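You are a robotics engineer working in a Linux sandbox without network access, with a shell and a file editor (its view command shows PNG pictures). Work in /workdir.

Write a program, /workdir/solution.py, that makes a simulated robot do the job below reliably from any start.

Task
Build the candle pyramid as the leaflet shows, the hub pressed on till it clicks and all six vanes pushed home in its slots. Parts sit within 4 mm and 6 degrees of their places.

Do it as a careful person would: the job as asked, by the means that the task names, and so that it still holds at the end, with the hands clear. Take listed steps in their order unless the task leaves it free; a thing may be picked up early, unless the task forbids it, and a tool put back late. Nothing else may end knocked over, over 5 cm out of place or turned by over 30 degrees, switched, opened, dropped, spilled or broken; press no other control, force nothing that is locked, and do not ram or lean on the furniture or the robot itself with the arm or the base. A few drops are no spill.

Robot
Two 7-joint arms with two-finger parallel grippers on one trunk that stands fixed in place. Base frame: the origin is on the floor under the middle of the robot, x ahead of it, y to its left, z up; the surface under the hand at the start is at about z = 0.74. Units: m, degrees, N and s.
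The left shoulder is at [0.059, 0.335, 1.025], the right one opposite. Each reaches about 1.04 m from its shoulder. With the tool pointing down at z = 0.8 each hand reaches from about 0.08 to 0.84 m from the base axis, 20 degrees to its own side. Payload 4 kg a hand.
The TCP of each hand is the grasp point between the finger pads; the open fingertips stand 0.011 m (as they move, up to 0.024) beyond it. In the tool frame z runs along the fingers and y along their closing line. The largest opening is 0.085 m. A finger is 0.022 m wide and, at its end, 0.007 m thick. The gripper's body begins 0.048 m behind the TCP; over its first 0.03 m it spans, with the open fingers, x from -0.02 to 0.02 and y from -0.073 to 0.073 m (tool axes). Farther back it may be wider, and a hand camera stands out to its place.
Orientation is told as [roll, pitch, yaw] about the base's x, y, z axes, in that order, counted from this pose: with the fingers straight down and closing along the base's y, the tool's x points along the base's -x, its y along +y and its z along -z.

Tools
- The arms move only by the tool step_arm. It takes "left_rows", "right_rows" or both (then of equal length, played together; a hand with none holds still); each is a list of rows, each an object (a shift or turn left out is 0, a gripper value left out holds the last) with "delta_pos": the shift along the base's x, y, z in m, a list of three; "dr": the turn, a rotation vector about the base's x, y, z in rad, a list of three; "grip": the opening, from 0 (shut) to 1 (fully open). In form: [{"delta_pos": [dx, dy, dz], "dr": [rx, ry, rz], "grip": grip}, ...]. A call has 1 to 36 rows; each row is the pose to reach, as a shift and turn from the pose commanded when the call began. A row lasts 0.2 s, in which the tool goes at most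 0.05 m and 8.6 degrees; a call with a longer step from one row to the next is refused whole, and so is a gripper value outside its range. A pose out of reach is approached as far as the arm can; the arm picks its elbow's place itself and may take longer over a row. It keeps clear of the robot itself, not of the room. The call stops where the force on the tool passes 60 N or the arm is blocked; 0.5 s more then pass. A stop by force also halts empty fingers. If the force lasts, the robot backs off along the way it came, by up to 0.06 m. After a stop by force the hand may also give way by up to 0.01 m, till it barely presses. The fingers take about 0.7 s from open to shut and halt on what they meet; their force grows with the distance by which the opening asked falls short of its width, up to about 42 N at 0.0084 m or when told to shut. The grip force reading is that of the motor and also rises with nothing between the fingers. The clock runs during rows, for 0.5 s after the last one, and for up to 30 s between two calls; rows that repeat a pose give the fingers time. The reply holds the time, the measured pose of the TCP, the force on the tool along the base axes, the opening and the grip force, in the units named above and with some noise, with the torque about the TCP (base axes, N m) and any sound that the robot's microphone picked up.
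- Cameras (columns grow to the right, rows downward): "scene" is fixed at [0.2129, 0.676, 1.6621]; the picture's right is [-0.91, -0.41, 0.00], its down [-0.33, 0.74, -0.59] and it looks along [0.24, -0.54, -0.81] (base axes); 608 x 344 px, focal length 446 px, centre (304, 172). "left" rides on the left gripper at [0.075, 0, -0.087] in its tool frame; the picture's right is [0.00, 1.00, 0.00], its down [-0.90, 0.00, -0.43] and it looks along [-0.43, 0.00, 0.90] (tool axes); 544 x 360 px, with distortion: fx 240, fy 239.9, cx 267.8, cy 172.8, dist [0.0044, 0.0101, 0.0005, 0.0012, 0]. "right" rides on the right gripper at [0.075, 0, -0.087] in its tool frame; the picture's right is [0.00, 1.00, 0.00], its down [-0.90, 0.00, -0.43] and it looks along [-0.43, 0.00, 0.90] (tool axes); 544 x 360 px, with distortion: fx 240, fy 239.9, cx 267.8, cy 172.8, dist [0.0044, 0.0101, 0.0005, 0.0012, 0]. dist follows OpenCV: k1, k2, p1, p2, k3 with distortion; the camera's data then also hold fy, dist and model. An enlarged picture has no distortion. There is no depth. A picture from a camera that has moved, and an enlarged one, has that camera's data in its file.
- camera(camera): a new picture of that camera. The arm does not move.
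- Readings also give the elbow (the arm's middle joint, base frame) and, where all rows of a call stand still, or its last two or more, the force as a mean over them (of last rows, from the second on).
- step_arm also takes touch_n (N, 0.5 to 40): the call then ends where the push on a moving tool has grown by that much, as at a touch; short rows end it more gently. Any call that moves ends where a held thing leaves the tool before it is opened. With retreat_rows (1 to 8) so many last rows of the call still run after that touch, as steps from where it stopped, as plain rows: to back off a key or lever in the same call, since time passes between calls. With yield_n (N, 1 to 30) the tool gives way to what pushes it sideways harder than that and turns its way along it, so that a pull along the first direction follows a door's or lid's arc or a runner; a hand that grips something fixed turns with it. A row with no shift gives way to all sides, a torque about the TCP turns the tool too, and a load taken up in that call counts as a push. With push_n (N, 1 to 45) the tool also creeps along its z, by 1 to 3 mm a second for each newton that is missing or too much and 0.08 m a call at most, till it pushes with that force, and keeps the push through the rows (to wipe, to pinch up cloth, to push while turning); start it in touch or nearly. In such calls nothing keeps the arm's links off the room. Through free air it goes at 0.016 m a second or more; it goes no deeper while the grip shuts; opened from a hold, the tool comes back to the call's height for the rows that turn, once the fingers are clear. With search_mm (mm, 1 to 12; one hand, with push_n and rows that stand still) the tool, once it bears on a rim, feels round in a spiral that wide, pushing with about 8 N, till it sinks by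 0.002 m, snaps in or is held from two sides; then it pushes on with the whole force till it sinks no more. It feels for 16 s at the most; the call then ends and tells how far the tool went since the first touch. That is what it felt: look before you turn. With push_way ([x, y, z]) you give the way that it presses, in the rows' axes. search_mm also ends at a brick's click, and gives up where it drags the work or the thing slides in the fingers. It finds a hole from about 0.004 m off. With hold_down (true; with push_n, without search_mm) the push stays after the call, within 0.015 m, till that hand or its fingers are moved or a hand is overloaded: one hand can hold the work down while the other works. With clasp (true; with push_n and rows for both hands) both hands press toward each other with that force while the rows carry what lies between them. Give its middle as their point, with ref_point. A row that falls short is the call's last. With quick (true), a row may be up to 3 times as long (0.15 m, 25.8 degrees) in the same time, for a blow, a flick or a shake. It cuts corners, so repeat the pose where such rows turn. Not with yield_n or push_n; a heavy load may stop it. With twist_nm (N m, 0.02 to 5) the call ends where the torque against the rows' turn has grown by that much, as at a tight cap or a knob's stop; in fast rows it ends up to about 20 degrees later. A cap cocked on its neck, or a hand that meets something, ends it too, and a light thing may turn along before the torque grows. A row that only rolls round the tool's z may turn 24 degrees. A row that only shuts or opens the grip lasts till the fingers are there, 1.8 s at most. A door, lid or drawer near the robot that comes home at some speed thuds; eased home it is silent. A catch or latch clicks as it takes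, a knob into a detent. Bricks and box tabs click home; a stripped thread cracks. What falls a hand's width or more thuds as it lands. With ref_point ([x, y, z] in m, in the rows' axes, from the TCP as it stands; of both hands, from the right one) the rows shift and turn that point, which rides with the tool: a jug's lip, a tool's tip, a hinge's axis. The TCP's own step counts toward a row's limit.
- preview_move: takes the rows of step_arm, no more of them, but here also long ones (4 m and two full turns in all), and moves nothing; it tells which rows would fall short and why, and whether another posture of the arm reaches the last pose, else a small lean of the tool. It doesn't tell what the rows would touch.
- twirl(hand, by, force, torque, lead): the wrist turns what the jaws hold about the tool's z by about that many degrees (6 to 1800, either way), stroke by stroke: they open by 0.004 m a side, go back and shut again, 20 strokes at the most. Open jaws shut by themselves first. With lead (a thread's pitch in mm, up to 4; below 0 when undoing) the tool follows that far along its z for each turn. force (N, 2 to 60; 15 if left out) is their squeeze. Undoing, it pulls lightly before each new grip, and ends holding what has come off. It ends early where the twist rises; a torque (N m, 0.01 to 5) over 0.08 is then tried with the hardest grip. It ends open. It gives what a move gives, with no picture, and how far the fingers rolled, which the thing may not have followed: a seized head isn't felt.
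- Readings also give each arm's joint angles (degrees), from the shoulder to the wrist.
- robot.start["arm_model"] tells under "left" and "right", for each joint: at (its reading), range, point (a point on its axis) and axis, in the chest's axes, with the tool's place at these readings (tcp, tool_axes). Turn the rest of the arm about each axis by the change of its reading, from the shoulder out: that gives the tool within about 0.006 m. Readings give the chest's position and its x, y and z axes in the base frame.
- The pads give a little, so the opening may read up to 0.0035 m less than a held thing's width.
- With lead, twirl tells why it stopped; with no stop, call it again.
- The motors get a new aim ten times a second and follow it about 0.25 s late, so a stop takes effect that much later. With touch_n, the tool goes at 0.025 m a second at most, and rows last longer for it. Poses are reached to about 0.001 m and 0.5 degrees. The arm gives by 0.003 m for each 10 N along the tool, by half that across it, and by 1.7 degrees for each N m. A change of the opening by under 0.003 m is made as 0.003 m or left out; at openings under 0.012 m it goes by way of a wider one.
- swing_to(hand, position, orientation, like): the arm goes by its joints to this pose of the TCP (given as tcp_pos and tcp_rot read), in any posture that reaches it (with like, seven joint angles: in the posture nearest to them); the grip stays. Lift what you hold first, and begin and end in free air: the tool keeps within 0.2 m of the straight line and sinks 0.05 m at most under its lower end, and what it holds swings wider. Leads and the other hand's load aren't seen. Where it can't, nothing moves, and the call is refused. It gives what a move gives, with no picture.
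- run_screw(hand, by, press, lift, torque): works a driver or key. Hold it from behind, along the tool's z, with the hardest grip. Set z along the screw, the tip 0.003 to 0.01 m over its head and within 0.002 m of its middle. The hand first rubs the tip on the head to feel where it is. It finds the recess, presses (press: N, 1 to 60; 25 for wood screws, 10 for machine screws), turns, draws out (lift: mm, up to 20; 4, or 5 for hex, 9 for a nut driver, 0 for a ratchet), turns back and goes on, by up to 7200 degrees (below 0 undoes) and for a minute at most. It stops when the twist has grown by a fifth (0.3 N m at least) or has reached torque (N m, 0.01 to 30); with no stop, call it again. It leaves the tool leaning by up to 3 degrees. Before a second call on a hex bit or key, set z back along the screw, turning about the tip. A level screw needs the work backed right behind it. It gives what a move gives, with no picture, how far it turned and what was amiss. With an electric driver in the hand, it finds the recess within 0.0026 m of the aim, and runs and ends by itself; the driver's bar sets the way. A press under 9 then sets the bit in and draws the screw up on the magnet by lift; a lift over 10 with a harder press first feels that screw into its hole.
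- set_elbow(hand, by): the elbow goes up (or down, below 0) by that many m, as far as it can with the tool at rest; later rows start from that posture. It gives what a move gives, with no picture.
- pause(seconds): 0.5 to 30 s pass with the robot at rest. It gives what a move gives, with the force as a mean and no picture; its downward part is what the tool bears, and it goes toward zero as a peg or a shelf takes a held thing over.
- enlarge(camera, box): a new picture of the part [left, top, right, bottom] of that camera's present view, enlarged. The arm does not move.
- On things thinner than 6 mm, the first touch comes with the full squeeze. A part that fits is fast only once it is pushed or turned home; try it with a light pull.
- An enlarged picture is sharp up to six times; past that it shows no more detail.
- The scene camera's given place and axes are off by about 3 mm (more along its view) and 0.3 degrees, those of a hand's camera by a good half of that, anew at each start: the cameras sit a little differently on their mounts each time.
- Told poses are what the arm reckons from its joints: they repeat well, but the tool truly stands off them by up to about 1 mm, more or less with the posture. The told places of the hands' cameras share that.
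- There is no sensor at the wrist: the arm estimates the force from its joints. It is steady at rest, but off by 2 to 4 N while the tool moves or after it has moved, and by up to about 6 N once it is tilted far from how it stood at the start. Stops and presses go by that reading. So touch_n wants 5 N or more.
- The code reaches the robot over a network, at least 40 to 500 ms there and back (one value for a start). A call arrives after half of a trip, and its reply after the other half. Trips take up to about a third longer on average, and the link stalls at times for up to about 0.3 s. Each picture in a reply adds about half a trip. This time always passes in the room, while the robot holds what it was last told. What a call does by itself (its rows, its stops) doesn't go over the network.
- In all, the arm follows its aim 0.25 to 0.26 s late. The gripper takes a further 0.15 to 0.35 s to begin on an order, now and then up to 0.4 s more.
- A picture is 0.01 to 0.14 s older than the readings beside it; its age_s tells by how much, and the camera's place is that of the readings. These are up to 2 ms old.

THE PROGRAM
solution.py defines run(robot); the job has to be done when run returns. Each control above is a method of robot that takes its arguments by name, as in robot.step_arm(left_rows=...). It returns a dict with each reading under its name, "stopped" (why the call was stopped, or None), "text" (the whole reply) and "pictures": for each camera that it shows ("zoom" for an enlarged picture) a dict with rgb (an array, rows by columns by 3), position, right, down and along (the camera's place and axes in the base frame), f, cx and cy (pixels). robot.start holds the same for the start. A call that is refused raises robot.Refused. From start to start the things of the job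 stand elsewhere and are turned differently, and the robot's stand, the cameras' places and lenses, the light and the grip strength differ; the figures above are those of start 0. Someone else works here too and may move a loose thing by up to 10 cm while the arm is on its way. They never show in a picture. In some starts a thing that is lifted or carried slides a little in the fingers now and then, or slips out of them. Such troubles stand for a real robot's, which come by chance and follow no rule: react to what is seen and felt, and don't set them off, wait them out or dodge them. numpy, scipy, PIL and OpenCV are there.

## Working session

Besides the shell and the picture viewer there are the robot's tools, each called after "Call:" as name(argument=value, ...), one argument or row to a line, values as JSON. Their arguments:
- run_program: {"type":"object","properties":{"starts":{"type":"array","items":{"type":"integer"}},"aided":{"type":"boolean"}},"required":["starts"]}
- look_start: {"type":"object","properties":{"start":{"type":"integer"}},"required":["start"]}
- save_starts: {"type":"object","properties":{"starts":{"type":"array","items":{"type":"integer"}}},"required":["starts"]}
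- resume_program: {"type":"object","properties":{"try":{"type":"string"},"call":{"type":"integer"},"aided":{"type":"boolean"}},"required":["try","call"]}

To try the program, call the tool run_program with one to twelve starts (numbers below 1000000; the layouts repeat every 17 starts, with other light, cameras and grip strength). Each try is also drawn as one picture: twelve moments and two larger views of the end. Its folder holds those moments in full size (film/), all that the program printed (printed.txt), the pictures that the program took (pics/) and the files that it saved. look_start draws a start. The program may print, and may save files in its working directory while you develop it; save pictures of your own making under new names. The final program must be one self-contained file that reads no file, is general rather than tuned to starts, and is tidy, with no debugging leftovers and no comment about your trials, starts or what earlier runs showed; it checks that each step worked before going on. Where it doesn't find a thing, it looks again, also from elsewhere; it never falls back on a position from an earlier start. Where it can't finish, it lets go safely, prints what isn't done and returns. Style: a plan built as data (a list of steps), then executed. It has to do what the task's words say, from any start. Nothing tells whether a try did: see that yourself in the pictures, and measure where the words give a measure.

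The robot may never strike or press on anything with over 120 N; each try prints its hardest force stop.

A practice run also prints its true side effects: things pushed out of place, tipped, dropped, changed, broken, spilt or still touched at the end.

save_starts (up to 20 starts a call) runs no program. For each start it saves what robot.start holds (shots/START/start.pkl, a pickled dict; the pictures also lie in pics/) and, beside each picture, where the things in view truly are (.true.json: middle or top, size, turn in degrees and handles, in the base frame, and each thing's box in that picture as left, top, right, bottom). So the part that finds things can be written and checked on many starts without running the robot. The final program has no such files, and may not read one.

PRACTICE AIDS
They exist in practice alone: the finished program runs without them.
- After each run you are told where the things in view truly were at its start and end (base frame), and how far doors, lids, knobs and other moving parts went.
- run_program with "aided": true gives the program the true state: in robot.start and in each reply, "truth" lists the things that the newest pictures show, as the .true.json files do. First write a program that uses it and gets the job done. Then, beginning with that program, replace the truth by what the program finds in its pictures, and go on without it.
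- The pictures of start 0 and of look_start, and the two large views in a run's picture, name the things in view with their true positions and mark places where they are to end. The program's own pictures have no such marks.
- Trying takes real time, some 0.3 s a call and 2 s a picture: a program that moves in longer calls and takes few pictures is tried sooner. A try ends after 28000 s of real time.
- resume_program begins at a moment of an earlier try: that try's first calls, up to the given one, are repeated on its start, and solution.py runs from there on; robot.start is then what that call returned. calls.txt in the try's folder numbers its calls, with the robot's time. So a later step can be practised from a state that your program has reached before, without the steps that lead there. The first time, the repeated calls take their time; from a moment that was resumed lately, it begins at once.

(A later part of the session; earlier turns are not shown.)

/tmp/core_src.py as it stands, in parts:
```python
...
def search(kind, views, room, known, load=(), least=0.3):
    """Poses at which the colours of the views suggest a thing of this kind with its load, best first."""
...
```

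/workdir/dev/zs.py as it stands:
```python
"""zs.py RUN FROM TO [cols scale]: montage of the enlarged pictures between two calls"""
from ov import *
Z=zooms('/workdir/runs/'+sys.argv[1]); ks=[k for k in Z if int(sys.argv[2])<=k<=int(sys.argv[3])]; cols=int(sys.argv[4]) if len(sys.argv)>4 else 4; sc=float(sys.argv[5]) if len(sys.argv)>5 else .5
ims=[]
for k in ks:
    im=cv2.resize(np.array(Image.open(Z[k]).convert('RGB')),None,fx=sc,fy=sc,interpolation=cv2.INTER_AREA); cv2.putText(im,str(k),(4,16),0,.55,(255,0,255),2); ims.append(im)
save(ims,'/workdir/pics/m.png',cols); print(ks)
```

View /workdir/pics/m.png

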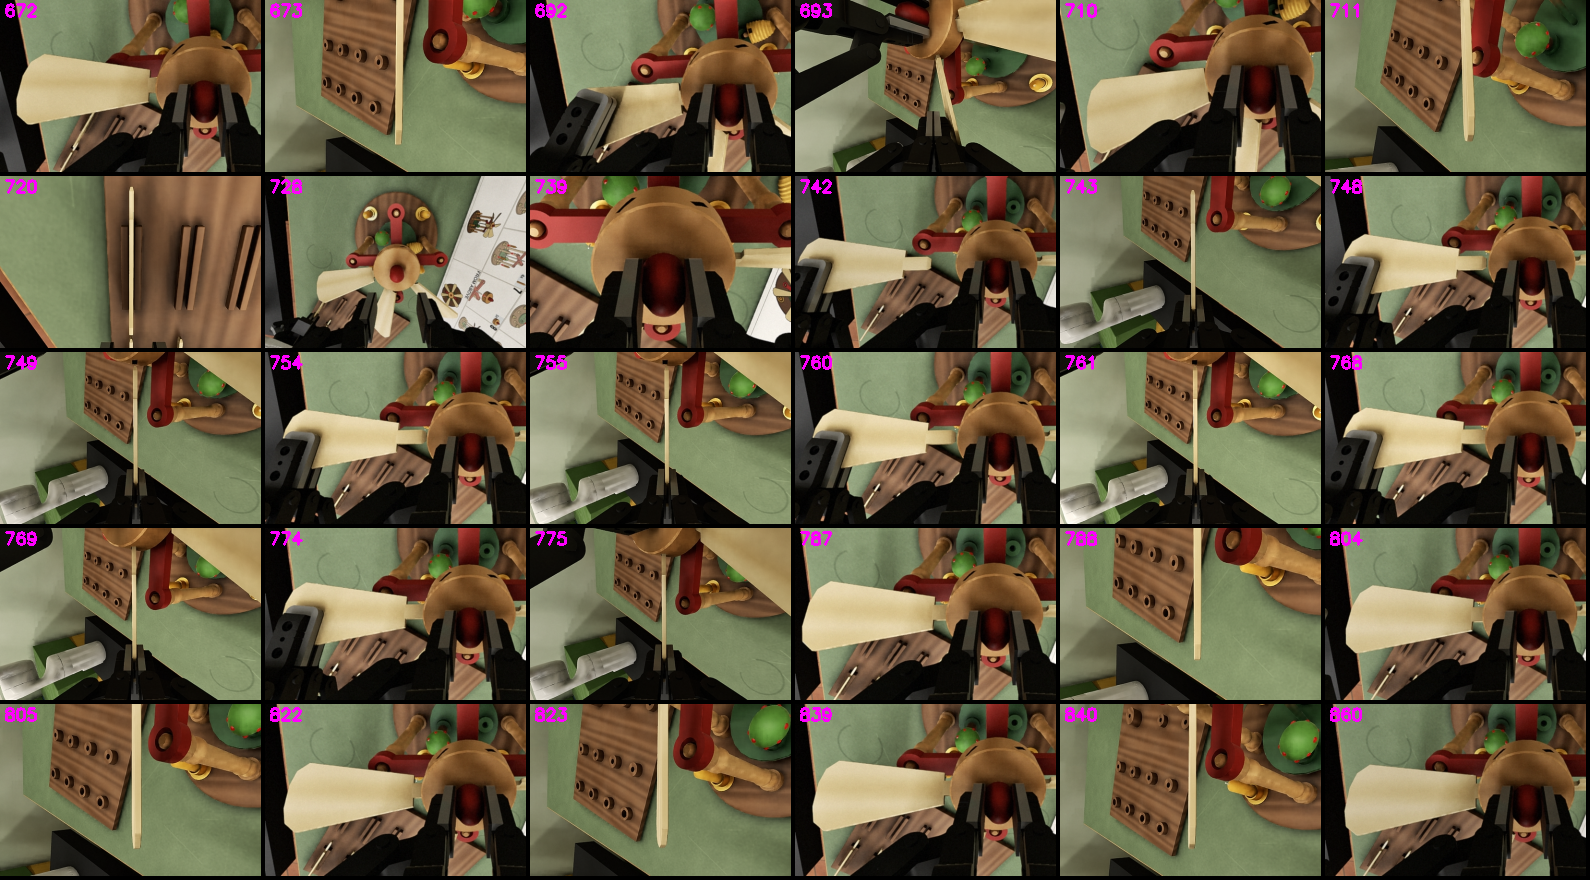

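```bash
cd /workdir; cat dev/v91.py | head -40; cat dev/ov.py | head -50; grep -l "press" runs/0*/printed.txt | tr '\n' ' '; grep -n "press\|eased\|vane rel" runs/043_start76/printed.txt | sed -n 1,60p | cut -c1-140
```

```text
from ov import *
np.set_printoptions(precision=1)
run='/workdir/runs/044_start91'; Z=zooms(run); ks=sorted(Z)
def V(k,side,op=0.018):
    j=json.load(open(Z[k][:-3]+'json')); j['rgb']=np.array(Image.open(Z[k]).convert('RGB')); v=pview(j,op); v.side=side; v.n=k; return v
S=[V(k,'left' if i<4 else 'right',.085) for i,k in enumerate(ks[:8])]; room=Room(S)
looks={'left':[V(k,'left',.085) for k in ks[8:12]],'right':[V(k,'right',.085) for k in ks[12:16]]}
g=search('base',S,room,[]); b=max((fit(SHAPES['base'],p,S,freedom([4,4,.5],[.1,.1,2],p),[],.012) for p in g[:6]),key=lambda m:m.quality).pose
B,E=mounting_errors(b,looks); print('base',show(B))
def VV(k,side,op=.018):
    v=V(k,side,op); v.camera=v.told@E[side]; return v
for k in(864,871,885,903):
    T=VV(k,'left').told@inverse(CAMERA); print(k,T[:3,3]*1000,'lean %.1f'%angle(T[:3,2],-UP),round(heading(T[:3,0]),1))
def hub_in(views,guess):
    P=[moved(guess,[x,y,0])@turn('x',a)@turn('y',c) for x,y in [(0,0)]+list(ring(.008,6))+list(ring(.016,10)) for a,c in((0,0),(6,0),(-6,0),(0,6),(0,-6))]
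    return max((fit(SHAPES['hub'],p,views,freedom([3,3,2],[3,3,3],p),[],.007) for p in P),key=lambda m:m.quality)
for a,c in((885,886),(903,904)):
    W=[VV(a,'left'),VV(c,'right',0.003)]; T=W[0].told@inverse(CAMERA); m=hub_in(W,upright(*(T[:3,3]+T[:3,2]*.014)[:2],.949,0)); print(a,'hub q %.2f'%m.quality,m.pose[:3,3]*1000,'tilt %.1f'%angle(m.pose[:3,2],UP))
    for dx,dy in [(0,0)]+list(ring(.01,6))+list(ring(.02,10)):
        pass
    fs=[fit(SHAPES['base'],moved(B,[x,y,0])@turn('z',w),W,freedom([4,4,1],[1,1,3],B),[],.01) for x,y in [(0,0)]+list(ring(.012,6))+list(ring(.024,10)) for w in(-8,0,8)]; m=max(fs,key=lambda m:m.quality); print('  base q %.2f'%m.quality,show(m.pose),'tilt %.1f'%angle(m.pose[:3,2],UP))
for k in ks[-6:-4]:
  for side in('left','right'):
    W=[VV(k,side,.036)]; T=W[0].told@inverse(CAMERA)
    m=hub_in(W,upright(*(T[:3,3]+T[:3,2]*.07)[:2],.949,0)); hub=m.pose; print(k,side,'hub q %.2f'%m.quality,hub[:3,3]*1000); hub=upright(*hub[:3,3],0)
    out=[]
    for yaw in range(0,360,5):
        p=hub@turn('z',yaw)@PLAN[-1].seats[0]; f=fit(SHAPES['vane'],p,W,freedom([2,1,.3],[2,2,3],p),[Thing('hub',hub)],.007); out.append((f.quality,heading(f.pose[:3,0]),(inverse(p)@f.pose)[0,3]*1000))
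    seen=[]
    for q,h,x in sorted(out,reverse=True):
        if q>.35 and all(abs(wrapped(h-s[1]))>20 for s in seen): seen.append((q,h,x))
    print('   ',['q%.2f h%.0f out %.1f'%s for s in sorted(seen,key=lambda s:s[1])])
"""ov.py RUN [calls or kinds...]: overlays of logged fits -> pics/m.png"""
from lib import *
from PIL import Image
_ix={}
def pic_of(run,d):
    if run not in _ix:
        F=sorted(glob.glob(run+'/pics/*_zoom.json'),key=lambda f:int(os.path.basename(f).split('_')[0])); J=[json.load(open(f)) for f in F]
        _ix[run]=F,np.array([[*(np.array(j['position'])*1e4),j['f'],j['cx'],j['cy']] for j in J])
    F,A=_ix[run]; k=np.abs(A-[*(d['told'][:3,3]*1e4),d['f'],*(d['centre']+.5)]).sum(1).argmin()
    return np.array(Image.open(F[k][:-4]+'png').convert('RGB'))
def views_of(run,f):
    out=[]
    for d in f['views']:
        rgb=pic_of(run,d)
        T=d['told']; v=View(dict(rgb=rgb,position=T[:3,3],right=T[:3,0],down=T[:3,1],along=T[:3,2],f=d['f'],cx=d['centre'][0]+.5,cy=d['centre'][1]+.5),d['side'],np.eye(4),[Thing('hand',p,hand_shape(o)) for p,o in d.get('hands') or [(d['tool'],d['opening'])]]); v.camera=d['camera']; v.n=d['n']; out.append(v)
    return out
def fits(run): return pickle.load(open(run+'/fits.pkl','rb'))
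def others_of(f): return [Thing(k,p) for k,p in f['others']]
if __name__=='__main__':
    run='/workdir/runs/'+sys.argv[1]; ims=[]; cols=3
    for f in fits(run):
        if (str(f['call']) in sys.argv[2:] or f['kind'] in sys.argv[2:]) and len(f['views'])<=4:
            for v in views_of(run,f):
                im=draw(v,[(SHAPES[f['kind']],f['pose'])],others_of(f)); cv2.putText(im,f"{v.n} {f['kind']} {f['q']:.2f}",(4,16),0,0.55,(255,255,255),2); ims.append(im)
    save(ims[:16],'/workdir/pics/m.png',3 if len(ims)<10 else 4)
def zooms(run):
    """the enlarged pictures of a run, in the order taken, with the log's call numbers"""
    import re
    F=sorted(glob.glob(run+'/pics/*_zoom.png'),key=lambda f:int(os.path.basename(f).split('_')[0]))
    calls=[int(l.split()[0].rstrip(':.')) for l in open(run+'/calls.txt') if 'enlarge' in l]
    return dict(zip(calls,F))
```

```bash
cd /workdir; sed -n 1,110p src/s7_plan.py
```

```text
# ---------------------------------------------------------------- grasps and seats

APPROACH, LIFT = 0.07, 0.035
ROOM_TO_GRASP, ROOM_TO_LET_GO = 0.018, 0.01

Grasp = collections.namedtuple("Grasp", "pose width cost room sink", defaults=[0.0, ROOM_TO_GRASP, 0.0])
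Step = collections.namedtuple("Step", "kind host seats depth pushes hover closes_in", defaults=[(), 0.034, ()])


def along_axis(height, width, depth, leans, cost=0.0):
    """Grasps across a round part at a height of its axis, which lies that deep beyond the TCP.

    Those cost more in which the hand's camera sees the part end on.
    """
    return [Grasp(backed(shift(0, 0, height * MM) @ leaning(0, lean), depth * MM), width * MM,
                  cost + abs(lean) / 45 + 1.5 * (15 < lean < 65)) for lean in leans]


def by_faces(x, y, slope, cost=0.0):
    """A grasp of a vane by its faces with the camera on top. At a slope under 90 it comes from the wide end's side."""
    pose = shift(x * MM, y * MM, 0) @ turn("z", slope - 90) @ turn("x", -90) @ FINGERS_DOWN @ turn("z", 180 * (slope > 90))
    return Grasp(backed(pose, 5 * MM), 3 * MM, cost)


def on_tips(yaw, lean, opening):
    """The tool's pose in which the lowest corner of its fingertips is at the origin."""
    return leaning(yaw, lean) @ shift(np.sign(lean) * 11 * MM, 0, -fingertip(opening))


def by_edges(pose):
    """Grasps of a vane that lies about flat, with a level closing line. The fingertips sink on till they bear.

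    Where it is propped up, they reach farther round it.
    """
    roll = np.degrees(np.arctan2(pose[2, 1], pose[2, 2]))
    level, slant = turn("x", -roll), np.radians(wrapped(roll, 180))
    return [Grasp(level @ shift(x * MM, 0, -(width / 2 * abs(np.sin(slant)) + deeper) * MM) @ on_tips(yaw, lean, width * MM),
                  width * MM, cost + abs(lean) / 6 + (not deeper), sink=0.004)
            for x, width, cost in ((10, 10, 0), (42, 31, 0.5), (94, 47, 3)) if abs(slant) < 1
            for yaw in (0, 180) for lean in (0, -12, 12, -25, 25) for deeper in (0, 4)]


SLANTS = (-75, -60, -45, -30, -20, 20, 30, 45, 60, 75)
GRASPS = {
    "turntable": along_axis(165, 6, 10, (0, -20, 20)) + along_axis(120, 6, 14, (-60, -45, 45, 60), 1),
    "tree": along_axis(49, 32, 10, SLANTS) + along_axis(49, 32, 18, SLANTS, 1.5),
    "skep": along_axis(18, 29, 14, SLANTS) + along_axis(17, 29, 18, SLANTS, 0.5) + along_axis(22, 28, 18, SLANTS, 1.5),
    "post": along_axis(144, 17, 5, (0,)) + along_axis(110, 14, 21, (-60, 60, 75, 90), 1),
    "candle": along_axis(48, 14, 10, (0, -12, -24, 12)) + along_axis(50, 14, 22, (-75, -60, 60, 75), 1),
    "cross": [Grasp(backed(shift(0, 0, 5.5 * MM) @ leaning(45, 0), depth * MM), 44 * MM, cost)
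              for depth, cost in ((13, 0), (18, 1))],
    "hub": along_axis(34.5, 18, 14, (0,)) + along_axis(38, 18, 16, (-60, -45, 45, 60), 1),
    "vane": [by_faces(84, 14, 50), by_faces(86, 13, 38, 0.5), by_faces(82, 14, 62, 0.5), by_faces(86, 15, 74, 2),
             by_faces(90, 16, 84, 3)],
}

# Poses of the shut fingers with their side at a vane's end, the surest first.
PUSHERS = [by_faces(VANE_LENGTH, 0, slope).pose @ shift(-10.5 * MM, 0, -13 * MM) for slope in (81, 77, 72, 66, 60, 50)]

# Holds on the knob of the hub once it is on. Leaning, a hand reaches farther.
KNOB = 18 * MM
HOLDS = [hold for lean in (0, -12, 12, -24) for hold in along_axis(34.5 + abs(lean) / 5, KNOB / MM, 14, (lean,), abs(lean) / 30)]

# Grasps that only serve to lift a part that lies awkwardly, for the other hand or for a better place.
LIFTS = {
    "turntable": along_axis(90, 6, 18, (-90, -70, 70, 90)),
    "tree": along_axis(49, 32, 16, (0, -95, 95, -120, 120)) + along_axis(20, 14, 21, (-105, -85, 85, 105)),
    "skep": along_axis(22, 28, 17, (0, -95, 95, -120, 120)),
    "post": along_axis(70, 14, 21, (-90, 90)),
    "candle": along_axis(16, 14, 22, (-90, 90)),
    "hub": along_axis(11, 62, 8, (-135, -110, -90, 90, 110, 135, 160, 180)),
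    "cross": [],
    "vane": [by_faces(48, 18, slope, 1) for slope in (100, 115, 130)],
}


def lifts(kind, pose):
    return LIFTS[kind] + (by_edges(pose) if kind == "vane" else [])


ROUND = [turn("z", yaw) for yaw in range(0, 360, 15)]


def both_ends(poses, height):
    return poses + [pose @ shift(0, 0, height * MM) @ turn("x", 180) for pose in poses]


# The turns that leave the grasped place of a part as it was.
SYMMETRIES = {"post": both_ends(ROUND, POST_LENGTH), "cross": both_ends(ROUND[::6], CROSS_TOP),
              "vane": both_ends(ROUND[:1], 0)}


def round_seats(radius, count, first, height):
    return [shift(x * MM, y * MM, height * MM) for x, y in ring(radius, count, first)]


POST_FOOT = POST_SOCKET_TOP - TENON
FIGURE_SEATS = round_seats(FIGURE_CIRCLE, 2, 0, FIGURE_SOCKET_TOP - PEG)

# The leaflet's steps: the part, what takes it, its seats there, how deep it goes in, the pushes that send it home,
# how far in front of the seat it is sighted, and the parts that are hard to get at after it.
PLAN = [
    Step("turntable", "base", round_seats(0, 1, 0, BEARING_TOP - DISC_LOW), DISC_LOW * MM, (10,)),
    Step("tree", "turntable", FIGURE_SEATS, PEG * MM),
    Step("skep", "turntable", FIGURE_SEATS, PEG * MM),
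    *4 * [Step("post", "base", round_seats(POST_CIRCLE, 4, 0, POST_FOOT), TENON * MM, (15, 24))],
    Step("cross", "base", round_seats(0, 1, 0, POST_FOOT + POST_LENGTH - TENON), 48 * MM, (15, 24), closes_in=("tree", "skep", "post")),
    *4 * [Step("candle", "base", round_seats(CUP_CIRCLE, 4, 45, 18), 16 * MM, (10, 18))],
```

```bash
cd /workdir; sed -n 110,125p src/s7_plan.py; ls runs/043_start76 runs/048_start114 | head -30; cat dev/lr.sh; ls runs/0*/log* | tr '\n' ' '
```

```text
    *4 * [Step("candle", "base", round_seats(CUP_CIRCLE, 4, 45, 18), 16 * MM, (10, 18))],
    Step("hub", "turntable", round_seats(0, 1, 0, SHAFT_TOP - 18), 18 * MM, (20, 28, 36, 45, 45)),
    *6 * [Step("vane", "hub", [slot_frame(k) @ shift(-SLOT_DEPTH * MM) for k in range(6)], SLOT_DEPTH * MM,
               (33, 41, 41, 44, 41, 45, 45, 45), hover=0.02)],
]


def cheapest_clear(arm, tools, costs, openings, ways_out, things):
    """Yields the indices and costs of tool poses at which the hand is clear, as well as on its ways out.

    Those cost more that are much like one to which the hand has failed to get.
    """
    costs = costs + arm.strain(tools)
    for tool in arm.blocked:
        costs += 3 * (np.linalg.norm((tools - tool) * [1, 1, 1, 15], axis=(1, 2)) < 0.45)
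    order = [k for k in np.argsort(costs) if costs[k] < 12]
runs/043_start76:
calls.txt
film.png
fits.pkl
log.txt
printed.txt
solution.py
state_100.pkl
state_125.pkl
state_129.pkl
state_160.pkl
state_178.pkl
state_198.pkl
state_217.pkl
state_236.pkl
state_256.pkl
state_278.pkl
state_295.pkl
state_315.pkl
state_335.pkl
state_362.pkl
state_42.pkl
state_433.pkl
state_535.pkl
state_67.pkl
state_674.pkl
state_745.pkl
state_828.pkl
state_944.pkl

#!/bin/bash
# lr.sh RUN FROM TO [width]: log lines of these calls, with moves
awk -v a=$2 -v b=$3 '{n=substr($1,2)+0; if (n>=a && n<=b) print}' /workdir/runs/$1/log.txt | sed -E 's/ [0-9]+s c[0-9]+\]/]/; s/ q \[[-0-9 ]*\]//; s/views \[[0-9, ]*\] //; s/ +/ /g; s/\[ /[/g; s/step_arm //; s/the force on the tool changed.*/TOUCH/; s/, / /g' | cut -c1-${4:-150}
runs/006_start0/log.txt runs/007_start1/log.txt runs/007_start10/log.txt runs/007_start5/log.txt runs/007_start9/log.txt runs/008_start17/log.txt runs/008_start18/log.txt runs/008_start19/log.txt runs/008_start20/log.txt runs/008_start21/log.txt runs/008_start22/log.txt runs/008_start23/log.txt runs/008_start24/log.txt runs/008_start25/log.txt runs/009_start0/log.txt runs/009_start23/log.txt runs/010_start0/log.txt runs/010_start23/log.txt runs/011_start0/log.txt runs/011_start18/log.txt runs/011_start21/log.txt runs/012_start0/log.txt runs/012_start1/log.txt runs/013_start0/log.txt runs/014_start0/log.txt runs/015_start0/log.txt runs/016_start0/log.txt runs/017_start0/log.txt runs/018_start0/log.txt runs/019_start0/log.txt runs/020_start11/log.txt runs/020_start12/log.txt runs/020_start13/log.txt runs/020_start14/log.txt runs/020_start15/log.txt runs/020_start16/log.txt runs/020_start2/log.txt runs/020_start3/log.txt runs/021_start15/log.txt runs/022_start15/log.txt runs/023_start3/log.txt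 runs/024_start26/log.txt runs/024_start27/log.txt runs/024_start28/log.txt runs/024_start29/log.txt runs/024_start30/log.txt runs/024_start33/log.txt runs/024_start35/log.txt runs/024_start40/log.txt runs/025_start26/log.txt runs/027_start26/log.txt runs/028_start26/log.txt runs/029_start26/log.txt runs/030_start41/log.txt runs/030_start42/log.txt runs/030_start43/log.txt runs/030_start44/log.txt runs/030_start45/log.txt runs/030_start46/log.txt runs/030_start47/log.txt runs/030_start48/log.txt runs/031_start42/log.txt runs/031_start45/log.txt runs/031_start46/log.txt runs/031_start47/log.txt runs/031_start48/log.txt runs/031_start49/log.txt runs/031_start50/log.txt runs/031_start51/log.txt runs/032_start1/log.txt runs/032_start10/log.txt runs/032_start3/log.txt runs/032_start6/log.txt runs/033_start1/log.txt runs/033_start10/log.txt runs/033_start3/log.txt runs/033_start6/log.txt runs/034_start52/log.txt runs/034_start53/log.txt runs/034_start54/log.txt runs/034_start55/log.txt runs/034_start56/log.txt runs/034_start57/log.txt runs/034_start58/log.txt runs/034_start59/log.txt runs/035_start60/log.txt runs/035_start61/log.txt runs/035_start62/log.txt runs/035_start63/log.txt runs/035_start64/log.txt runs/035_start65/log.txt runs/035_start66/log.txt runs/035_start67/log.txt runs/036_start67/log.txt runs/037_start63/log.txt runs/038_start63/log.txt runs/039_start62/log.txt runs/040_start68/log.txt runs/040_start69/log.txt runs/040_start70/log.txt runs/040_start71/log.txt runs/040_start72/log.txt runs/040_start73/log.txt runs/040_start74/log.txt runs/040_start75/log.txt runs/041_start69/log.txt runs/042_start71/log.txt runs/043_start76/log.txt runs/043_start77/log.txt runs/043_start78/log.txt runs/043_start79/log.txt runs/043_start80/log.txt runs/043_start81/log.txt runs/043_start82/log.txt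 runs/043_start83/log.txt runs/045_start93/log.txt runs/045_start96/log.txt runs/045_start97/log.txt runs/045_start98/log.txt runs/048_start105/log.txt runs/048_start114/log.txt runs/048_start118/log.txt runs/048_start132/log.txt 
```

```bash
cd /workdir; dev/lr.sh 043_start76 470 530 170 | grep -v "fit\|enlarge" | head -70
```

```text
[470] . left 5 [0.4975 0.0013 0.9985] [-0.1 -12.7 -58.1] F [-1.9 -0.4 14.5] w 0.0176 
[470] . right 5 [0.4132 -0.0658 0.9727] [-48.8 18.8 -169.5] F [4.4 5.0 -1.9] w 0.0032 
[470] eased [2.9 3.1 -0.8] [-1.9 -0.4 14.5] [0.2 -0.6 -0.4]
[472] vane rel [9.92 0.2 -0.06] [0.14 -0.35 -0.87] 0.83 yaw 91.6
[472] press 13.9 mm 0.0 N side 0.0 hub [0.2 -0.6 -0. ] down 17
[473] . left 2 [0.4987 0.0024 0.9984] [-0.2 -12.8 -58.1] F [-0.6 0.3 13.4] w 0.0176 
[473] . right 2 [0.4148 -0.0655 0.9732] [-48.7 18.6 -169.2] F [0.0 2.0 -1.0] w 0.0032 
[473] press 14.0 mm 5.3 N side 0.9 hub [1.4 0.5 -0. ] down 16
[474] . left 2 [0.4987 0.0036 0.9981] [0.5 -12.7 -57.9] F [3.0 4.6 12.8] w 0.0179 
[474] . right 2 [0.4148 -0.064 0.9728] [-48.7 18.7 -169.2] F [-5.6 -2.5 1.4] w 0.0032 
[474] press 13.8 mm 12.5 N side 3.5 hub [1.4 1.7 -0. ] down 16
[475] . left 2 [0.4978 0.003 0.9981] [0.4 -12.5 -58.0] F [4.8 6.3 12.6] w 0.0176 
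[475] . right 2 [0.4162 -0.0622 0.9727] [-48.7 18.5 -169.5] F [-6.0 -3.6 0.9] w 0.0032 
[475] press 10.6 mm 13.4 N side 3.3 hub [0.5 1.1 -0. ] down 15
[476] . left 2 [0.4974 0.0028 0.998] [0.1 -12.7 -58.0] F [8.0 6.5 12.1] w 0.0176 
[476] . right 2 [0.4175 -0.0614 0.9723] [-48.8 18.6 -169.3] F [-9.1 -5.7 1.3] w 0.0032 
[476] press 8.7 mm 17.1 N side 3.8 hub [0.1 0.9 -0. ] down 15
[477] . left 2 [0.4982 0.0029 0.998] [0.2 -12.7 -57.9] F [10.0 9.1 11.0] w 0.0176 
[477] . right 2 [0.4181 -0.0613 0.9723] [-48.8 18.5 -169.3] F [-12.8 -9.3 2.6] w 0.0032 
[477] press 8.8 mm 22.2 N side 5.5 hub [0.9 1. -0. ] down 14
[478] . left 2 [0.4983 0.0035 0.998] [0.2 -12.8 -58.1] F [15.8 10.5 11.4] w 0.0176 
[478] . right 2 [0.4181 -0.0604 0.9725] [-48.7 18.5 -169.4] F [-17.3 -11.3 2.0] w 0.0032 
[478] press 8.8 mm 27.0 N side 4.6 hub [1. 1.6 -0. ] down 14
[479] . left 2 [0.4988 0.003 0.998] [0.3 -12.6 -58.0] F [19.6 12.5 9.7] w 0.0179 
[479] . right 2 [0.4197 -0.0603 0.9728] [-48.8 18.6 -169.3] F [-19.8 -12.8 -0.4] w 0.0029 
[479] press 7.5 mm 29.9 N side 2.9 hub [1.5 1.1 -0. ] down 12
[480] . left 5 [0.4968 0.0011 0.9978] [0.5 -12.5 -58.1] F [-2.2 -1.0 14.4] w 0.0176 
[480] . right 5 [0.418 -0.0617 0.9725] [-48.7 18.4 -169.4] F [4.4 1.9 -2.6] w 0.0029 
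[480] eased [0. -3.1 -0.7] [-2.2 -1. 14.4] [-0.5 -0.8 -1.1]
[481] . right 1 0.15294117647058825 [0.4175 -0.062 0.973] [-48.7 18.4 -168.9] F [3.4 2.3 -1.7] w 0.0128 
[482] . right 6 [0.362 -0.0959 0.9733] [-48.7 18.4 -168.9] F [1.9 1.7 -1.4] w 0.0128 
[484] vane rel [3.9 0.21 0.4 ] [0.42 0.68 -0.67] 0.80 yaw 91.2
[485] . right 1 0.0 [0.3619 -0.0957 0.9734] [-48.7 18.4 -168.9] F [1.9 1.7 -1.3] w 0.0 
[486] . right 9 [0.3802 -0.0868 0.9706] [-45.4 7.1 -155.2] F [1.4 1.9 -0.4] w 0.0 
[486] press 25.9 mm 0.0 N side 0.0 hub [0.2 -0.3 -0. ] down 17
[487] . left 2 [0.4975 0.0016 0.9977] [0.5 -12.5 -58.1] F [-2.1 -1.6 14.5] w 0.0176 
[487] . right 2 [0.383 -0.084 0.9711] [-45.4 7.1 -155.2] F [0.4 1.0 -0.2] w 0.0 
[487] press 22.0 mm 1.3 N side 0.3 hub [0.2 -0.3 -0. ] down 17
[488] . left 2 [0.4976 0.0016 0.9977] [0.5 -12.5 -58.1] F [-2.1 -1.5 14.5] w 0.0176 
[488] . right 2 [0.386 -0.0834 0.9701] [-45.4 7.1 -155.2] F [1.0 0.8 0.3] w 0.0 
[488] press 19.3 mm 0.9 N side 1.0 hub [0.3 -0.3 -0. ] down 17
[489] . left 2 [0.4982 0.0018 0.9976] [0.6 -12.6 -58.0] F [-0.5 -0.9 13.7] w 0.0176 
[489] . right 2 [0.3863 -0.0814 0.9721] [-45.6 7.0 -154.9] F [-2.9 -0.9 3.7] w 0.0 
[489] press 18.6 mm 5.1 N side 4.2 hub [0.9 -0.1 -0. ] down 16
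[490] . left 2 [0.498 0.0025 0.9974] [0.8 -12.7 -57.8] F [2.5 -0.2 13.1] w 0.0176 
[490] . right 2 [0.3874 -0.082 0.9719] [-45.5 6.6 -155.1] F [-7.1 -2.6 5.4] w 0.0 
[490] press 18.1 mm 9.5 N side 6.0 hub [0.7 0.6 -0. ] down 16
[491] . left 2 [0.4982 0.0035 0.9974] [0.5 -12.6 -57.8] F [5.5 2.9 10.3] w 0.0176 
[491] . right 2 [0.3877 -0.081 0.9722] [-45.4 7.1 -154.8] F [-9.7 -5.1 4.8] w 0.0 
[491] press 18.0 mm 13.0 N side 5.4 hub [0.9 1.6 -0. ] down 13
[492] . left 2 [0.4978 0.0035 0.9974] [0.9 -12.6 -58.3] F [9.7 4.9 9.2] w 0.0176 
[492] . right 2 [0.3873 -0.0804 0.9722] [-45.4 6.6 -155.0] F [-16.2 -8.6 8.0] w 0.0 
[492] press 17.7 mm 20.4 N side 8.7 hub [0.5 1.6 -0. ] down 12
[493] . left 2 [0.499 0.0036 0.9973] [0.7 -12.2 -58.1] F [11.9 10.8 11.0] w 0.0179 
[493] . right 2 [0.3882 -0.0803 0.9729] [-45.4 6.9 -154.7] F [-19.1 -11.8 6.5] w 0.0 
[493] press 18.0 mm 24.5 N side 7.3 hub [1.7 1.7 -0. ] down 14
[494] . left 2 [0.4988 0.004 0.9973] [0.9 -12.4 -58.0] F [15.8 12.3 10.7] w 0.0179 
[494] . right 2 [0.3879 -0.0795 0.9729] [-45.4 6.9 -154.9] F [-24.5 -14.0 7.3] w 0.0 
[494] press 17.8 mm 30.3 N side 8.1 hub [1.5 2.1 -0. ] down 14
[495] . left 2 [0.4989 0.0037 0.9973] [0.9 -12.5 -57.8] F [20.1 15.1 10.2] w 0.0179 
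[495] . right 2 [0.3887 -0.0798 0.973] [-45.6 6.6 -155.0] F [-29.1 -17.4 8.6] w 0.0 
[495] press 17.2 mm 36.0 N side 9.5 hub [1.6 1.8 -0. ] down 13
[496] . left 5 [0.4973 0.0027 0.9973] [0.9 -12.7 -57.7] F [-1.4 1.8 12.6] w 0.0176 
[496] . right 5 [0.3863 -0.0806 0.9734] [-45.7 6.3 -154.9] F [0.2 0.1 -1.1] w 0.0 
[496] eased [-1.2 -1.8 -0.7] [-1.4 1.8 12.6] [0. 0.8 -1.6]
[497] . right 3 [0.3701 -0.0908 0.973] [-45.7 6.5 -155.0] F [0.9 1.4 -0.4] w 0.0 
[499] vane rel [3.87 0.33 -0.19] [0.63 0.25 -0.25] 0.83 yaw 93.0
[500] . right 3 [0.3811 -0.0892 0.9708] [-45.5 9.6 -156.1] F [1.1 2.6 -0.9] w 0.0 
[500] press 25.9 mm 0.0 N side 0.0 hub [-0.5 0.2 -0. ] down 16
[501] . left 2 [0.4968 0.0021 0.997] [1.0 -12.6 -57.8] F [-2.5 1.3 13.6] w 0.0176 
```

```bash
cd /workdir/dev; cat > sk.py <<'E'
"""sk.py [v]: statistics of pushes with shut fingers in dev logs"""
import re,glob,sys,numpy as np
from scipy.spatial.transform import Rotation as R
def nums(s): return [float(x) for x in re.findall(r'-?\d+\.?\d*(?:e-?\d+)?',s)]
def pushes(run):
    out=[];cur=None;last={};rel=None;att=0
    for l in open(run+'/log.txt'):
        n=int(re.match(r'\[\s*(\d+)',l).group(1)) if l.startswith('[') and re.match(r'\[\s*(\d+)',l) else None
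        if n is None: continue
        m=re.search(r'\. (?:step_arm )?(left|right) .*?(\[[^\]]*\]) (\[[^\]]*\]) F (\[[^\]]*\]) w ([\d.]+)',l)
        if m: last[m.group(1)]=dict(p=np.array(nums(m.group(2))),r=nums(m.group(3)),F=np.array(nums(m.group(4))),w=float(m.group(5))); continue
        m=re.search(r'press (-?[\d.]+) mm (-?[\d.]+) N side ([\d.]+)',l)
        if m:
            if cur is None:
                side=min(last,key=lambda s:last[s]['w']); cur=dict(run=run,n=n,side=side,shut=last[side]['w']<.001,seq=[],before=rel,after=None)
                att=att+1 if cur['shut'] else 0; cur['att']=att
            o='left' if cur['side']=='right' else 'right'
            cur['seq'].append((float(m.group(1)),float(m.group(2)),float(m.group(3)),last[cur['side']],last[o])); continue
        if ' eased ' in l and cur: out.append(cur); cur=None
        m=re.search(r'vane rel (\[[^\]]*\]) (\[[^\]]*\]) ([\d.]+) yaw (-?[\d.]+)',l)
        if m:
            rel=(nums(m.group(1))[0],float(m.group(4)))
            if out and out[-1]['after'] is None: out[-1]['after']=rel
    return out
def load(pats=('034','035','040','043','045','048')):
    return [p for pat in pats for run in sorted(glob.glob('/workdir/runs/'+pat+'_*')) for p in pushes(run)]
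def skid(p):
    P=np.array([s[1] for s in p['seq']]); return P.max()>6 and P[-1]<.5*P.max() and P[-1]<12
if __name__=='__main__':
    A=[p for p in load() if p['shut']]
    print(len(A),'pushes',sum(map(skid,A)),'skids', sum(max(s[1] for s in p['seq'])<=6 for p in A),'misses', len({p['run'] for p in A}),'runs')
    for a in range(1,9):
        B=[p for p in A if p['att']==a]; print(a,len(B),sum(map(skid,B)))
    for p in A:
        if skid(p): print(p['run'][-11:],p['n'],p['side'],'att',p['att'],p['before'],p['after'],' '.join('%.0f/%.0f'%s[1:3] for s in p['seq']))
E
python3 sk.py
```

```text
307 pushes 0 skids 6 misses 35 runs
1 193 0
2 80 0
3 24 0
4 10 0
5 0 0
6 0 0
7 0 0
8 0 0
```

```bash
cd /workdir/dev; cat > sk2.py <<'E'
from sk import *
A=[p for p in load() if p['shut']]
for p in A:
    P=np.array([s[1] for s in p['seq']]); drop=np.max(np.maximum.accumulate(P)-P)
    dy=(p['after'][1]-p['before'][1]+180)%360-180 if p['after'] and p['before'] else 99
    p['dy']=dy;p['drop']=drop
    if drop>7 or P.max()<=6 or abs(dy)>4.5: print(p['run'][-11:],p['n'],p['side'],'att',p['att'],p['before'][0],p['after'] and p['after'][0],'dyaw %.1f'%dy,' '.join('%.0f/%.0f'%s[1:3] for s in p['seq']))
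D=np.array([p['dy'] for p in A if p['dy']!=99]); print(np.percentile(D,[1,5,25,50,75,95,99]))
for s in('left','right'):
  for a in(1,2,3,4):
    D=np.array([p['dy'] for p in A if p['dy']!=99 and p['side']==s and p['att']==a]); print(s,a,len(D),np.round(np.percentile(D,[5,25,50,75,95]),1))
E
python3 sk2.py | cut -c1-220
```

```text
034_start53 700 right att 1 2.24 0.66 dyaw 6.3 0/0 1/1 2/1 2/0 2/1 6/2 12/1 18/3 23/2 28/1 33/1 37/1
034_start54 645 right att 2 1.06 -0.26 dyaw 6.1 0/0 -0/0 -0/0 2/4 6/6 10/6 16/8 18/3 22/4 26/4 29/4 33/3 38/4 42/2
034_start56 475 right att 1 2.87 1.76 dyaw 5.0 0/0 -0/1 0/1 4/0 8/2 14/4 19/6 21/5 26/4 31/8 32/10 32/9 31/10 29/7 31/8
034_start57 599 right att 1 0.29 -0.19 dyaw 4.6 0/0 -1/0 -1/0 -0/1 2/4 8/6 11/5 17/5 23/5 27/4 28/8 27/8 26/5 25/5 25/5
034_start59 927 right att 1 3.98 3.75 dyaw 5.2 0/0 1/1 1/2 5/3 7/4 11/3 13/4 18/5 22/7 26/5 32/7 34/9
035_start64 486 right att 1 -0.01 -0.41 dyaw 8.6 0/0 -0/1 -0/1 -1/1 4/2 9/1 12/2 17/3 24/4 29/4 31/7 30/7 28/6 27/7
035_start66 547 right att 1 -0.26 -0.3 dyaw 6.5 0/0 0/1 -1/1 2/2 7/6 10/4 16/5 23/6 27/6 32/8 33/6 35/6
040_start68 390 right att 1 -0.09 -0.95 dyaw 9.2 0/0 -1/1 0/2 0/1 1/1 -1/1 -0/1 1/1 3/2
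040_start68 497 right att 2 2.65 -0.14 dyaw 6.3 0/0 0/1 1/1 3/1 7/1 13/1 15/1 22/3 28/6 34/4 38/6 37/6 38/5 37/6 39/8
040_start71 399 right att 1 4.19 0.16 dyaw 8.1 0/0 1/1 0/0 4/4 1/0 5/2 10/3 15/4 16/2 20/4 26/6 29/6 34/6
040_start72 493 right att 1 6.17 5.62 dyaw 6.6 0/0 1/1 0/1 4/3 1/1 6/2 12/4 18/4 24/7 29/6 34/7
040_start72 603 right att 2 0.56 0.62 dyaw 10.3 0/0 -1/0 0/1 1/2 2/0 -1/1 -0/2 1/1 -1/1
040_start72 616 right att 3 0.62 0.79 dyaw 9.9 0/0 -1/2 1/1 0/0 2/3 -0/1 0/2 -1/1 -0/1
040_start72 628 right att 4 0.79 0.66 dyaw 5.0 0/0 -0/1 -0/1 3/1 9/5 14/5 17/4 22/3 27/5 31/3 35/9 34/9 34/9 34/8 34/8 35/9
040_start72 718 right att 2 2.34 0.32 dyaw 6.8 0/0 -0/1 1/1 3/1 9/3 14/2 19/5 24/3 32/5 35/7 36/9 34/8 33/8 33/8
040_start72 889 right att 1 0.24 0.04 dyaw 9.8 0/0 -0/1 0/1 1/1 0/1 1/2 1/2 1/0 0/1
040_start72 902 right att 2 0.04 -0.65 dyaw 8.3 0/0 1/0 -0/1 0/1 -0/2 3/3 10/5 16/3 22/6 27/3 30/5 34/6 34/6 33/7 34/8 33/7
040_start73 397 right att 1 2.14 2.8 dyaw 15.1 0/0 1/0 0/1 0/1 -0/1 -0/1 -0/1 -0/1 1/0 3/2 5/4 9/6
040_start73 413 right att 2 2.8 -1.12 dyaw 6.4 0/0 -0/0 0/1 3/2 7/0 12/1 18/1 21/2 27/2 30/5 32/7 31/7 30/7 30/6
040_start75 849 right att 1 2.83 -0.06 dyaw 14.3 0/0 0/1 -1/2 0/1 1/2 -0/1 0/1 3/2 4/4 9/7 15/7 19/8 25/12 28/11 31/10 36/13
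043_start76 601 right att 1 3.19 2.46 dyaw 14.8 0/0 0/0 1/1 2/1 5/4 2/1 2/1 2/1 2/1 4/5 7/5 10/8 10/4
043_start78 710 right att 1 3.89 3.55 dyaw 6.0 0/0 -1/1 -0/1 -1/1 2/1 8/3 14/3 19/3 26/6 30/4 30/5 30/5 29/5 27/4
043_start78 831 right att 1 4.47 4.02 dyaw 11.9 0/0 -0/0 -0/1 -0/1 -0/1 0/0 -0/1 -0/2 1/2 6/1 13/2 18/3 24/6 31/7 33/9
043_start79 620 right att 1 2.46 2.03 dyaw 7.1 0/0 2/1 1/1 2/2 2/4 7/4 12/6 16/6 22/8 27/8 33/9 36/8
043_start80 392 right att 1 2.73 0.51 dyaw 10.6 0/0 0/1 2/0 0/1 2/1 1/2 0/1 2/1 3/2 8/7 10/2 13/8 16/6 19/7 21/5 24/7 26/7 28/8 31/8 31/7
043_start80 589 right att 1 2.25 -0.08 dyaw 5.3 0/0 1/1 1/1 1/1 -0/0 4/2 9/2 13/3 17/3 22/4 27/3 31/3 29/1 30/1 28/2 29/1
045_start93 481 right att 1 -0.2 -0.64 dyaw 4.6 0/0 0/0 0/1 4/3 8/5 13/5 17/4 23/6 27/7 29/5 33/6
045_start93 566 right att 1 1.43 0.24 dyaw 11.4 0/0 0/0 1/1 2/1 0/0 -0/1 -0/1 1/1 2/1
045_start93 771 right att 2 1.49 -0.57 dyaw 6.8 0/0 0/1 0/1 2/5 3/6 6/6 11/6 16/7 19/6 25/8 30/7 34/9 34/11 33/10 32/10 34/9
045_start97 427 right att 2 2.57 2.87 dyaw 10.0 0/0 2/1 1/1 -0/1 0/1 1/1 1/0 0/2 1/0
045_start97 631 right att 1 0.7 -0.21 dyaw 6.4 0/0 1/1 0/1 -0/1 5/3 8/2 12/1 19/1 23/0 28/3 31/4 34/0
045_start98 1254 right att 1 2.88 0.86 dyaw 14.0 0/0 -0/0 -1/0 0/1 1/1 -1/1 -1/1 1/3 3/6 6/7 11/7 16/8 20/10 25/11 27/11 30/12
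48_start114 614 right att 1 3.61 2.84 dyaw 5.1 0/0 2/2 1/1 2/2 5/2 5/1 11/2 16/4 19/4 25/4 32/5 37/5
48_start118 735 right att 1 3.78 -0.06 dyaw 5.3 0/0 -1/1 -0/2 1/2 4/0 7/2 11/1 15/1 20/3 25/2 29/3 32/3 33/2 31/4 31/5
[-2.6   -1.6   -0.4    0.3    1.7    7.01  13.874]
left 1 8 [-1.4 -0.4 -0.1  1.5  3.4]
left 2 5 [-0.3 -0.2 -0.2  1.   1.4]
left 3 4 [-0.3  0.   0.2  0.5  1.3]
left 4 1 [0.3 0.3 0.3 0.3 0.3]
right 1 185 [-1.3 -0.2  0.4  2.   8.5]
right 2 75 [-2.3 -1.   0.3  1.4  6.8]
right 3 20 [-2.  -0.5  0.1  1.2  2.2]
right 4 9 [-0.6 -0.2  0.3  1.4  3.9]
```

```bash
cd /workdir/dev; python3 zs.py 049_start139 1205 1239 3 .9
```

```text
[1206, 1207, 1216, 1226, 1229, 1231, 1234, 1236]
```

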